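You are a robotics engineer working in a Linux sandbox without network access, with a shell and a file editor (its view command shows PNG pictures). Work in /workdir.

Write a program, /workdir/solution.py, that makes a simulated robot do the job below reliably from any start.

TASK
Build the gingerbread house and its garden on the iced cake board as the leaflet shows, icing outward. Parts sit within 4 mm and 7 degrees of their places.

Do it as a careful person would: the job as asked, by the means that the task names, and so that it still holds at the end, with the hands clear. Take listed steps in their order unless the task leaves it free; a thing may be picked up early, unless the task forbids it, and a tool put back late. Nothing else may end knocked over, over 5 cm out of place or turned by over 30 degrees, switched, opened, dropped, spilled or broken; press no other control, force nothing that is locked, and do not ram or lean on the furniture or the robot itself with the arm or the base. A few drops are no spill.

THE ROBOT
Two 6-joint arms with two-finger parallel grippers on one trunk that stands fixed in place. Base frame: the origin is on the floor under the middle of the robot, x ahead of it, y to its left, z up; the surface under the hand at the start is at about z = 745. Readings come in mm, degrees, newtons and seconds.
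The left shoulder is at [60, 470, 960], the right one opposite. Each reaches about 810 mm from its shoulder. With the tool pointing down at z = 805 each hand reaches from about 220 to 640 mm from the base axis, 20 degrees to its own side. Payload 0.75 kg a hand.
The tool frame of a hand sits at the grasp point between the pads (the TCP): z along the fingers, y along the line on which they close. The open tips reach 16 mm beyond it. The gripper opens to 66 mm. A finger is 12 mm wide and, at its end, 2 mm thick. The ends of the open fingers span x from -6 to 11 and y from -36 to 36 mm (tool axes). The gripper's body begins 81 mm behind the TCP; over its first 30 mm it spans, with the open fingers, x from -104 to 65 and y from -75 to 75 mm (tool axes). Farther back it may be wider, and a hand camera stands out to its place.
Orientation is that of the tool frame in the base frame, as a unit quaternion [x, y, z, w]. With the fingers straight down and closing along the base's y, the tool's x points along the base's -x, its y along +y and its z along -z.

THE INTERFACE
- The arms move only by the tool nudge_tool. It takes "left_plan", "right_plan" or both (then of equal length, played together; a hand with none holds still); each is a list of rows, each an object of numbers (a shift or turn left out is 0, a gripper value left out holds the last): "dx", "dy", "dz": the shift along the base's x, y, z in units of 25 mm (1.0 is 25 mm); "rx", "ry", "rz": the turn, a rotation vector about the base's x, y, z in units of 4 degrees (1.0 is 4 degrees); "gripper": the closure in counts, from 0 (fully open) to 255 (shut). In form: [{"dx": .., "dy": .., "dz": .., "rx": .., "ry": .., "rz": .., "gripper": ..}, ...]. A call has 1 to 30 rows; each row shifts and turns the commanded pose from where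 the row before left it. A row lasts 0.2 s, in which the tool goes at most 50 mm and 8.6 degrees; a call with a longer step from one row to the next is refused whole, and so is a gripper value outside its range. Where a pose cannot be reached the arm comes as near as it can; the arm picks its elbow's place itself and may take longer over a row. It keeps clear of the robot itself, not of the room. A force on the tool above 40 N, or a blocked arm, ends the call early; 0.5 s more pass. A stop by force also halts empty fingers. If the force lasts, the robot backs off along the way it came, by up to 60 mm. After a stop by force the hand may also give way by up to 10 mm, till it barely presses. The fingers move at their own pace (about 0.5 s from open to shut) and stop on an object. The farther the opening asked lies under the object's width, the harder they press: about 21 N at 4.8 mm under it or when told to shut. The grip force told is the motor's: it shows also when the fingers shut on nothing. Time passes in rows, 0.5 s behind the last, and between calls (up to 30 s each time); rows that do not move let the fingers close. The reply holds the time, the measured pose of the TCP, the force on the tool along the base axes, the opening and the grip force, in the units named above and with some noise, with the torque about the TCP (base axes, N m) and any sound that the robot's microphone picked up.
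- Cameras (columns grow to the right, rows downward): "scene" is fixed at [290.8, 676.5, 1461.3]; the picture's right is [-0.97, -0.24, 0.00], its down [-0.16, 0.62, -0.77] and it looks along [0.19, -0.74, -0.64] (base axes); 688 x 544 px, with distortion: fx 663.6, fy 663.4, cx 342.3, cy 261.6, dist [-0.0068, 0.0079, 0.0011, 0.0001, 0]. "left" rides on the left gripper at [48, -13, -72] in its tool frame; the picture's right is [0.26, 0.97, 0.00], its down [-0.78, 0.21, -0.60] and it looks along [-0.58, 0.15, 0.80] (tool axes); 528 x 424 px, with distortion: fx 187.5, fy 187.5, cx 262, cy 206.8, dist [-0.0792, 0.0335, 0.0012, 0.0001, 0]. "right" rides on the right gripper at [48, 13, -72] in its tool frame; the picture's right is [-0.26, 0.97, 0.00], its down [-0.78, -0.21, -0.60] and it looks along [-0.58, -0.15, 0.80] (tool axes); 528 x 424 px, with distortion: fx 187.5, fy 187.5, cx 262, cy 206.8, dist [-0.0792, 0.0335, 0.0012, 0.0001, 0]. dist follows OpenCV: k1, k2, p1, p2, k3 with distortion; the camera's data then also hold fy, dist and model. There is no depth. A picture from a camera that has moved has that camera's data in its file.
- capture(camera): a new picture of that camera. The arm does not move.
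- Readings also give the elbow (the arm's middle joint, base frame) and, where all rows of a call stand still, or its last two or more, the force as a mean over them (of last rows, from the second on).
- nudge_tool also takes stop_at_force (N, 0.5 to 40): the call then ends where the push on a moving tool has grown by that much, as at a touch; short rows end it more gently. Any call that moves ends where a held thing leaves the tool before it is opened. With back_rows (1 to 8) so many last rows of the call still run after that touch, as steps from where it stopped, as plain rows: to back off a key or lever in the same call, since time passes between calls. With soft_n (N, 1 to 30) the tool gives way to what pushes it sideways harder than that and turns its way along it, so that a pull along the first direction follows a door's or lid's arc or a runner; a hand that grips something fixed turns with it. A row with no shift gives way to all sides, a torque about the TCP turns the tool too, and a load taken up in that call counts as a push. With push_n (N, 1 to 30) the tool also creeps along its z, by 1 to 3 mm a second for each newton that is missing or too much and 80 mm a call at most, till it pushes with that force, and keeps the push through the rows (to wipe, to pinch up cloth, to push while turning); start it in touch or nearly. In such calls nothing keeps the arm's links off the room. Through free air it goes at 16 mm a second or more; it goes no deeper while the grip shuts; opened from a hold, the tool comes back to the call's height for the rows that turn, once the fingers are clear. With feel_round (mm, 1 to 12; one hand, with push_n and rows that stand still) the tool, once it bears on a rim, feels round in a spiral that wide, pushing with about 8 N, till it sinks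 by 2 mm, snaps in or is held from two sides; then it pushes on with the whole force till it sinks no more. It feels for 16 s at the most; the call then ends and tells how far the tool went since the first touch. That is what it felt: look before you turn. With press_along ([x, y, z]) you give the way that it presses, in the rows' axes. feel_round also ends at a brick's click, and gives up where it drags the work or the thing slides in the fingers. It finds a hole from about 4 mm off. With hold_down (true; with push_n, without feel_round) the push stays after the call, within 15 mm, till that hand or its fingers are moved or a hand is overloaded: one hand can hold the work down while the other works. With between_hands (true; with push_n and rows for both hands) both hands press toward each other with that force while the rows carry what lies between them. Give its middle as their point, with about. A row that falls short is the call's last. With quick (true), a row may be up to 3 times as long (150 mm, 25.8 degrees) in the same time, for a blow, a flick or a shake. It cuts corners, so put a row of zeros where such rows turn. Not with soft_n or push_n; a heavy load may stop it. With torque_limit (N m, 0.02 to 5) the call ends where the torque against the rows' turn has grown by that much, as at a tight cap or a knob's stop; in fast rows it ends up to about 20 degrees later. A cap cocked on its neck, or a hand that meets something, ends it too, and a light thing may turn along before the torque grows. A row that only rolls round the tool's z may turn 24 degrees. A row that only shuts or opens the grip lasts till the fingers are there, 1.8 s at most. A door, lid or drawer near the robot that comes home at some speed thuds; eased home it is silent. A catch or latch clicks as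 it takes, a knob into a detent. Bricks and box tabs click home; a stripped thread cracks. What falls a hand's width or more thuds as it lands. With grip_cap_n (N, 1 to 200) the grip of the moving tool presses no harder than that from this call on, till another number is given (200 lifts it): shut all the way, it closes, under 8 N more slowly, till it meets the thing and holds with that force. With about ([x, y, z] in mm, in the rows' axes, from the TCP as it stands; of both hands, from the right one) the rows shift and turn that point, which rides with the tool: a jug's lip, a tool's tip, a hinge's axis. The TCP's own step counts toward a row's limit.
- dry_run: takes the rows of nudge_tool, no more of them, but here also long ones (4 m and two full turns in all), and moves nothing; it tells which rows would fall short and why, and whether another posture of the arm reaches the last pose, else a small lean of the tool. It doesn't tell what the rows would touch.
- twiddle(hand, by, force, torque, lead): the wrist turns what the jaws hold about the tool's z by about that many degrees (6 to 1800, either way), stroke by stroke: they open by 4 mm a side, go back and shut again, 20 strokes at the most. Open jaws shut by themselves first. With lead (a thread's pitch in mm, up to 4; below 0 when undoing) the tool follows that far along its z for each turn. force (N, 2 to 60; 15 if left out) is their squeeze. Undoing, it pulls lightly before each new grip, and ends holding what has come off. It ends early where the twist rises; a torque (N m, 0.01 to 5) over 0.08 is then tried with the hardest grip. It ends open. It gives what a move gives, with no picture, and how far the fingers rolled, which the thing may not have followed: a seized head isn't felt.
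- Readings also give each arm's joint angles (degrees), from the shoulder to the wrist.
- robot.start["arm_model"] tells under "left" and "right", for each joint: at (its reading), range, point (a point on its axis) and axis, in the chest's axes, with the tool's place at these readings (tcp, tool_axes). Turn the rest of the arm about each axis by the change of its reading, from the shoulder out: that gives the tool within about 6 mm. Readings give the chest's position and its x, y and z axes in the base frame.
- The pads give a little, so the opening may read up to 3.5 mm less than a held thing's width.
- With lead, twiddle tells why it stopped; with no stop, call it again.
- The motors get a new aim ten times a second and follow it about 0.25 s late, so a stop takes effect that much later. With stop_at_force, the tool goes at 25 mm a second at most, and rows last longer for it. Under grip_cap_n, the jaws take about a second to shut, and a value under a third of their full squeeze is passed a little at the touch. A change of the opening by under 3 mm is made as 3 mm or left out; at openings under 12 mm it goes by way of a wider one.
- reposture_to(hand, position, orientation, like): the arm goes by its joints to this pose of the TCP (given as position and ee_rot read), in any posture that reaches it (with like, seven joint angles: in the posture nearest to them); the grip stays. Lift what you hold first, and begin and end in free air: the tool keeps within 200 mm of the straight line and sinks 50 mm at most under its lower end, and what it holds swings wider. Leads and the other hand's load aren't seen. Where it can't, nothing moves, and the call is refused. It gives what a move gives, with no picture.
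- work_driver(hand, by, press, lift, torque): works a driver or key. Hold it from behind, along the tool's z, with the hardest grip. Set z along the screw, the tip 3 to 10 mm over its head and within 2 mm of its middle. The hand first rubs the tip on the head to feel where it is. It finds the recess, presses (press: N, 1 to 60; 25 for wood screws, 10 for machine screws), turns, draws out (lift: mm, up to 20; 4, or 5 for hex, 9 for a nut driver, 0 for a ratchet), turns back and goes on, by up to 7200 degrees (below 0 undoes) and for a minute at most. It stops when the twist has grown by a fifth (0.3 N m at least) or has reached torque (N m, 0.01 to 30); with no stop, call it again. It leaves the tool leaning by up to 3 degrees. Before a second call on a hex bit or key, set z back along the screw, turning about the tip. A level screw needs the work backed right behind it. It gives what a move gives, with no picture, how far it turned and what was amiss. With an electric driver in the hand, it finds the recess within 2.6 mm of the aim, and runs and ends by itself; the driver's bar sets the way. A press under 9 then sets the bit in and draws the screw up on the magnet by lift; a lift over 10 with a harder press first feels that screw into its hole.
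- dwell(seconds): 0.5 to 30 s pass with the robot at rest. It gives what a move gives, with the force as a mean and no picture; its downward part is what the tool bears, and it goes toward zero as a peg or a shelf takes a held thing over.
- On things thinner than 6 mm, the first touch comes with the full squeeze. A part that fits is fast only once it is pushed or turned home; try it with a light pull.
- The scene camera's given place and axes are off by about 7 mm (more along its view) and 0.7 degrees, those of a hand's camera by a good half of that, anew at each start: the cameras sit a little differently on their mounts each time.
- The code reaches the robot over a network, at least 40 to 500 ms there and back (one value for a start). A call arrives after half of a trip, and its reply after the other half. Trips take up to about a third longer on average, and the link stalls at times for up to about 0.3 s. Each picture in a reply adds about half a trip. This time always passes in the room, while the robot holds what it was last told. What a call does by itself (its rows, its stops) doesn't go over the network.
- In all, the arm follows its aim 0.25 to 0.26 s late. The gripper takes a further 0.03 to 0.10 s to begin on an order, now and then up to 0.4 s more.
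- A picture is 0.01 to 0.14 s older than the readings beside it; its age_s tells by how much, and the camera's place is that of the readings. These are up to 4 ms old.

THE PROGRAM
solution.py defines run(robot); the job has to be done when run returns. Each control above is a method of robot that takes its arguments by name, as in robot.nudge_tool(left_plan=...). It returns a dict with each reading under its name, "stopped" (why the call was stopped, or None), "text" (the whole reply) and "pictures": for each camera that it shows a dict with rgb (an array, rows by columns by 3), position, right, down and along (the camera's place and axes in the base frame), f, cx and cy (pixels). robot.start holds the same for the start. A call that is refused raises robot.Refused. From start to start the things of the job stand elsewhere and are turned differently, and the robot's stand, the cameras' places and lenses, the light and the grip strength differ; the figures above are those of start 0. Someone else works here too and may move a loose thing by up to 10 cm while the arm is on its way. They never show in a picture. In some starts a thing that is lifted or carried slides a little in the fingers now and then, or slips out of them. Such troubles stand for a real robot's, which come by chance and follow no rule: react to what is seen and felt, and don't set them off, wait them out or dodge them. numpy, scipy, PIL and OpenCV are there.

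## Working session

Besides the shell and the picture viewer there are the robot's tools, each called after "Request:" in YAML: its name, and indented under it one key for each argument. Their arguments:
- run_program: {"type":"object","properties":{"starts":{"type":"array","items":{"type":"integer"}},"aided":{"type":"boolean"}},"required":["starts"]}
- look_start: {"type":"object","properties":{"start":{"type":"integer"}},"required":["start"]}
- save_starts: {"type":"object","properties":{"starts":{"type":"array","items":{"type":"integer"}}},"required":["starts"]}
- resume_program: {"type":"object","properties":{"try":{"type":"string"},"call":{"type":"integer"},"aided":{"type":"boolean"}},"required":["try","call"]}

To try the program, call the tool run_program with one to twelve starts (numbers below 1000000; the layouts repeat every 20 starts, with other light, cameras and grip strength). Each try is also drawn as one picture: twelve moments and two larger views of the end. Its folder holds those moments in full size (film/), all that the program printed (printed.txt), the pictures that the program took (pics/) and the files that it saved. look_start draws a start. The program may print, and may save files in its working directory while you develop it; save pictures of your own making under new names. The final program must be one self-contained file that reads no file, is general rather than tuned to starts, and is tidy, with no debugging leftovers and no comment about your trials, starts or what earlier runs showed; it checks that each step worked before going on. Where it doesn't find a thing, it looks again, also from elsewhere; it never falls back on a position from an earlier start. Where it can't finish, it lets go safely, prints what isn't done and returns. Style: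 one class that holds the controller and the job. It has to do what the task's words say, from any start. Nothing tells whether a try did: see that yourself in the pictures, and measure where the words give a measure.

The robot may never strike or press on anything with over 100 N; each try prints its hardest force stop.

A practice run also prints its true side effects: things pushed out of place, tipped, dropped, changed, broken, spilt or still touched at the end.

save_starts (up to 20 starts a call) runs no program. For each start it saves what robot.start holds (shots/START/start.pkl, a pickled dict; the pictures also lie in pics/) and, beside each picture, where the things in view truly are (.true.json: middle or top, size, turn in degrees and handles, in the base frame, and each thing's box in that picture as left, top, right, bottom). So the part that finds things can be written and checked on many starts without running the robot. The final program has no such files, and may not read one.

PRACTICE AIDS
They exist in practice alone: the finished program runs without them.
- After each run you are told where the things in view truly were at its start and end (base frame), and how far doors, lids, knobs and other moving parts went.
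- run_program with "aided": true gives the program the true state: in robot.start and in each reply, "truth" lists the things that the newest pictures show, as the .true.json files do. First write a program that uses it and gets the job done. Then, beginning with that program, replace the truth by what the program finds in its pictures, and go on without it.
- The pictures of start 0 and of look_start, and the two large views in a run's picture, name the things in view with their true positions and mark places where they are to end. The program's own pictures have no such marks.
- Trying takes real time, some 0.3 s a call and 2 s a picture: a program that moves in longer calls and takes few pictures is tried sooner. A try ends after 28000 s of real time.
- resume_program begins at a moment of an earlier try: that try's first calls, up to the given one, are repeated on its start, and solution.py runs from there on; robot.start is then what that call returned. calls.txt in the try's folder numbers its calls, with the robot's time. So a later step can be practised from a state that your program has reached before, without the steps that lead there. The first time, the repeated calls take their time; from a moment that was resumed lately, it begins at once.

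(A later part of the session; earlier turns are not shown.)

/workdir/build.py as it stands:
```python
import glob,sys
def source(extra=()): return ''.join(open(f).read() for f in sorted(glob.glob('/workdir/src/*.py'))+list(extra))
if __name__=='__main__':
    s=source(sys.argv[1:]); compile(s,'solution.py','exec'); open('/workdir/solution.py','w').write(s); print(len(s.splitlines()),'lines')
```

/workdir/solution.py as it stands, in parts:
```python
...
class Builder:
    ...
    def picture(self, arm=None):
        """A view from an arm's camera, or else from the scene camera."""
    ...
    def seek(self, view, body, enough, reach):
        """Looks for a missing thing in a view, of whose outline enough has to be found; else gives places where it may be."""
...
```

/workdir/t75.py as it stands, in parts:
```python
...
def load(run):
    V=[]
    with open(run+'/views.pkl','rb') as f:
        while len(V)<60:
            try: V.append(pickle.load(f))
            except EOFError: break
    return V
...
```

View /tmp/m3.png

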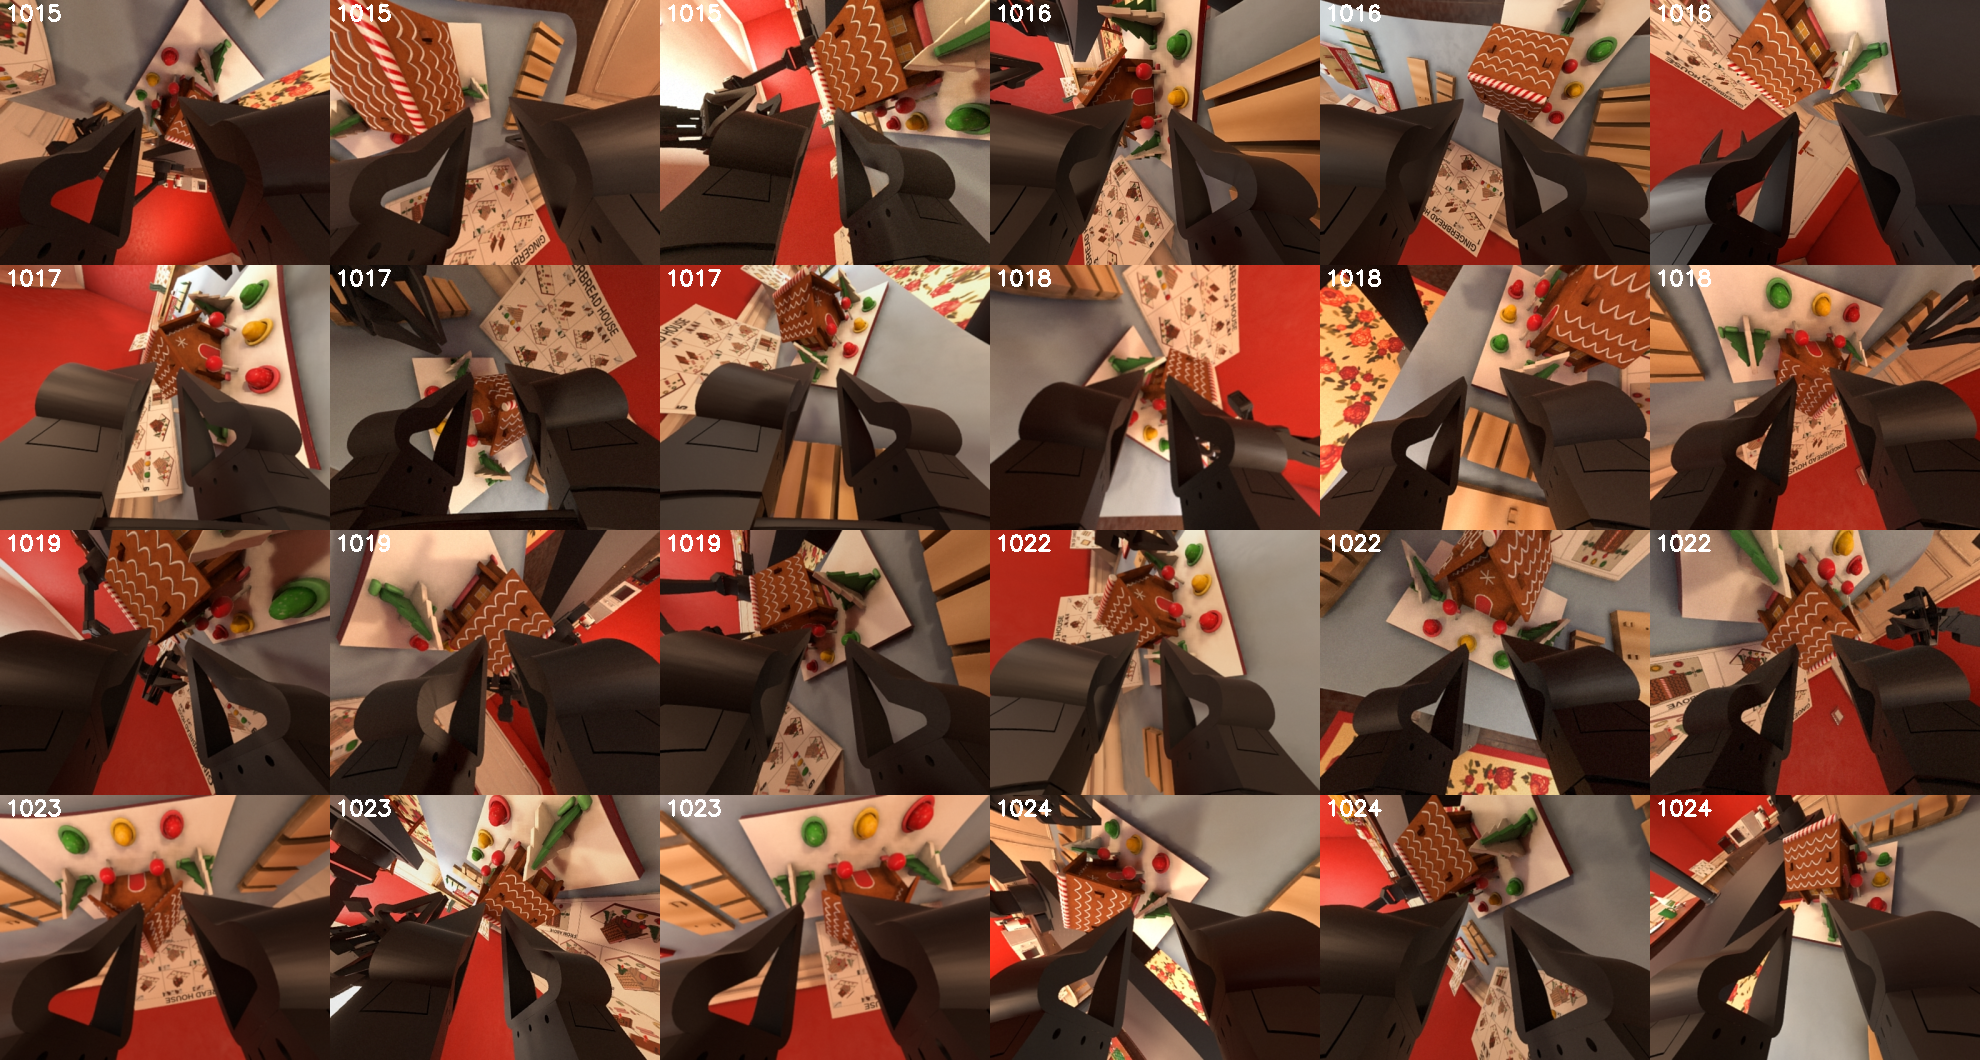

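```bash
cd /workdir && python build.py && cp -r src old/src_026 && diff old/sol_025.py solution.py; cat > /tmp/d8.py <<'E'
import sys,pickle,glob,os,json
import numpy as np
src=open('/workdir/solution.py').read(); G={}; exec(compile(src,'solution.py','exec'),G)
for n in (0,4,13):
    start=pickle.load(open(f'/workdir/shots/{n}/start.pkl','rb'))
    robot=G['Record'](start=start,capture=lambda camera:dict(pictures={camera:start['pictures'][camera]}),Refused=KeyError)
    b=G['Builder'](robot); view=b.picture()
    for body in sorted((x for x in b.bodies if x.parent is None),key=lambda x:bool(x.kind)):
        b.seek(view,body,0.7,125)
    print(n,[(x.name,tuple(G['world'](x)[:2,3].round().astype(int).tolist())) for x in b.bodies if x.parent is None and x.known])
E
OMP_NUM_THREADS=1 timeout 200 python /tmp/d8.py; grep -c "truth\|pickle\|open(" solution.py; for d in runs/025_*; do echo -n "$(stat -c '%y' $d | cut -c12-16) "; done
```

```text
2678 lines
1104a1105,1110
> def faced(body, T):
>     """A pose for a missing thing. The outline of a standing cookie does not tell its iced side, so it faces as it last did."""
>     backward = body.kind and body.form.slabs and T[2, 2] > 0.9 and T[:3, 1] @ world(body)[:3, 1] < 0
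>     return T @ flat(0, 0, np.pi, 0) if backward else T
> 
> 
1987c1993
<         return [T for score, T in found[:8 if body.form is LEAFLET else 4] if score > max(0.12, found[0][0] / 2)]
---
>         return [faced(body, T) for score, T in found[:8 if body.form is LEAFLET else 4] if score > max(0.12, found[0][0] / 2)]
0 [('board', (501, -42)), ('leaflet', (758, -39)), ('panel rack', (548, 268)), ('tree rack', (556, -295))]
4 [('leaflet', (672, -71)), ('tree rack', (527, -244)), ('candy board', (554, -380)), ('lollipop', (299, -496)), ('lollipop', (354, -289)), ('red gumdrop', (273, -363)), ('yellow gumdrop', (446, -165))]
13 [('board', (433, -75)), ('leaflet', (690, -86)), ('panel rack', (471, 221)), ('tree rack', (523, -300)), ('candy board', (461, -451)), ('lollipop', (615, -579)), ('lollipop', (383, -244)), ('red gumdrop', (621, -456)), ('yellow gumdrop', (291, -506)), ('green gumdrop', (551, -563))]
0
18:08 18:28 18:12 18:14 18:20 18:06 18:26 18:13 18:15 18:16 
```

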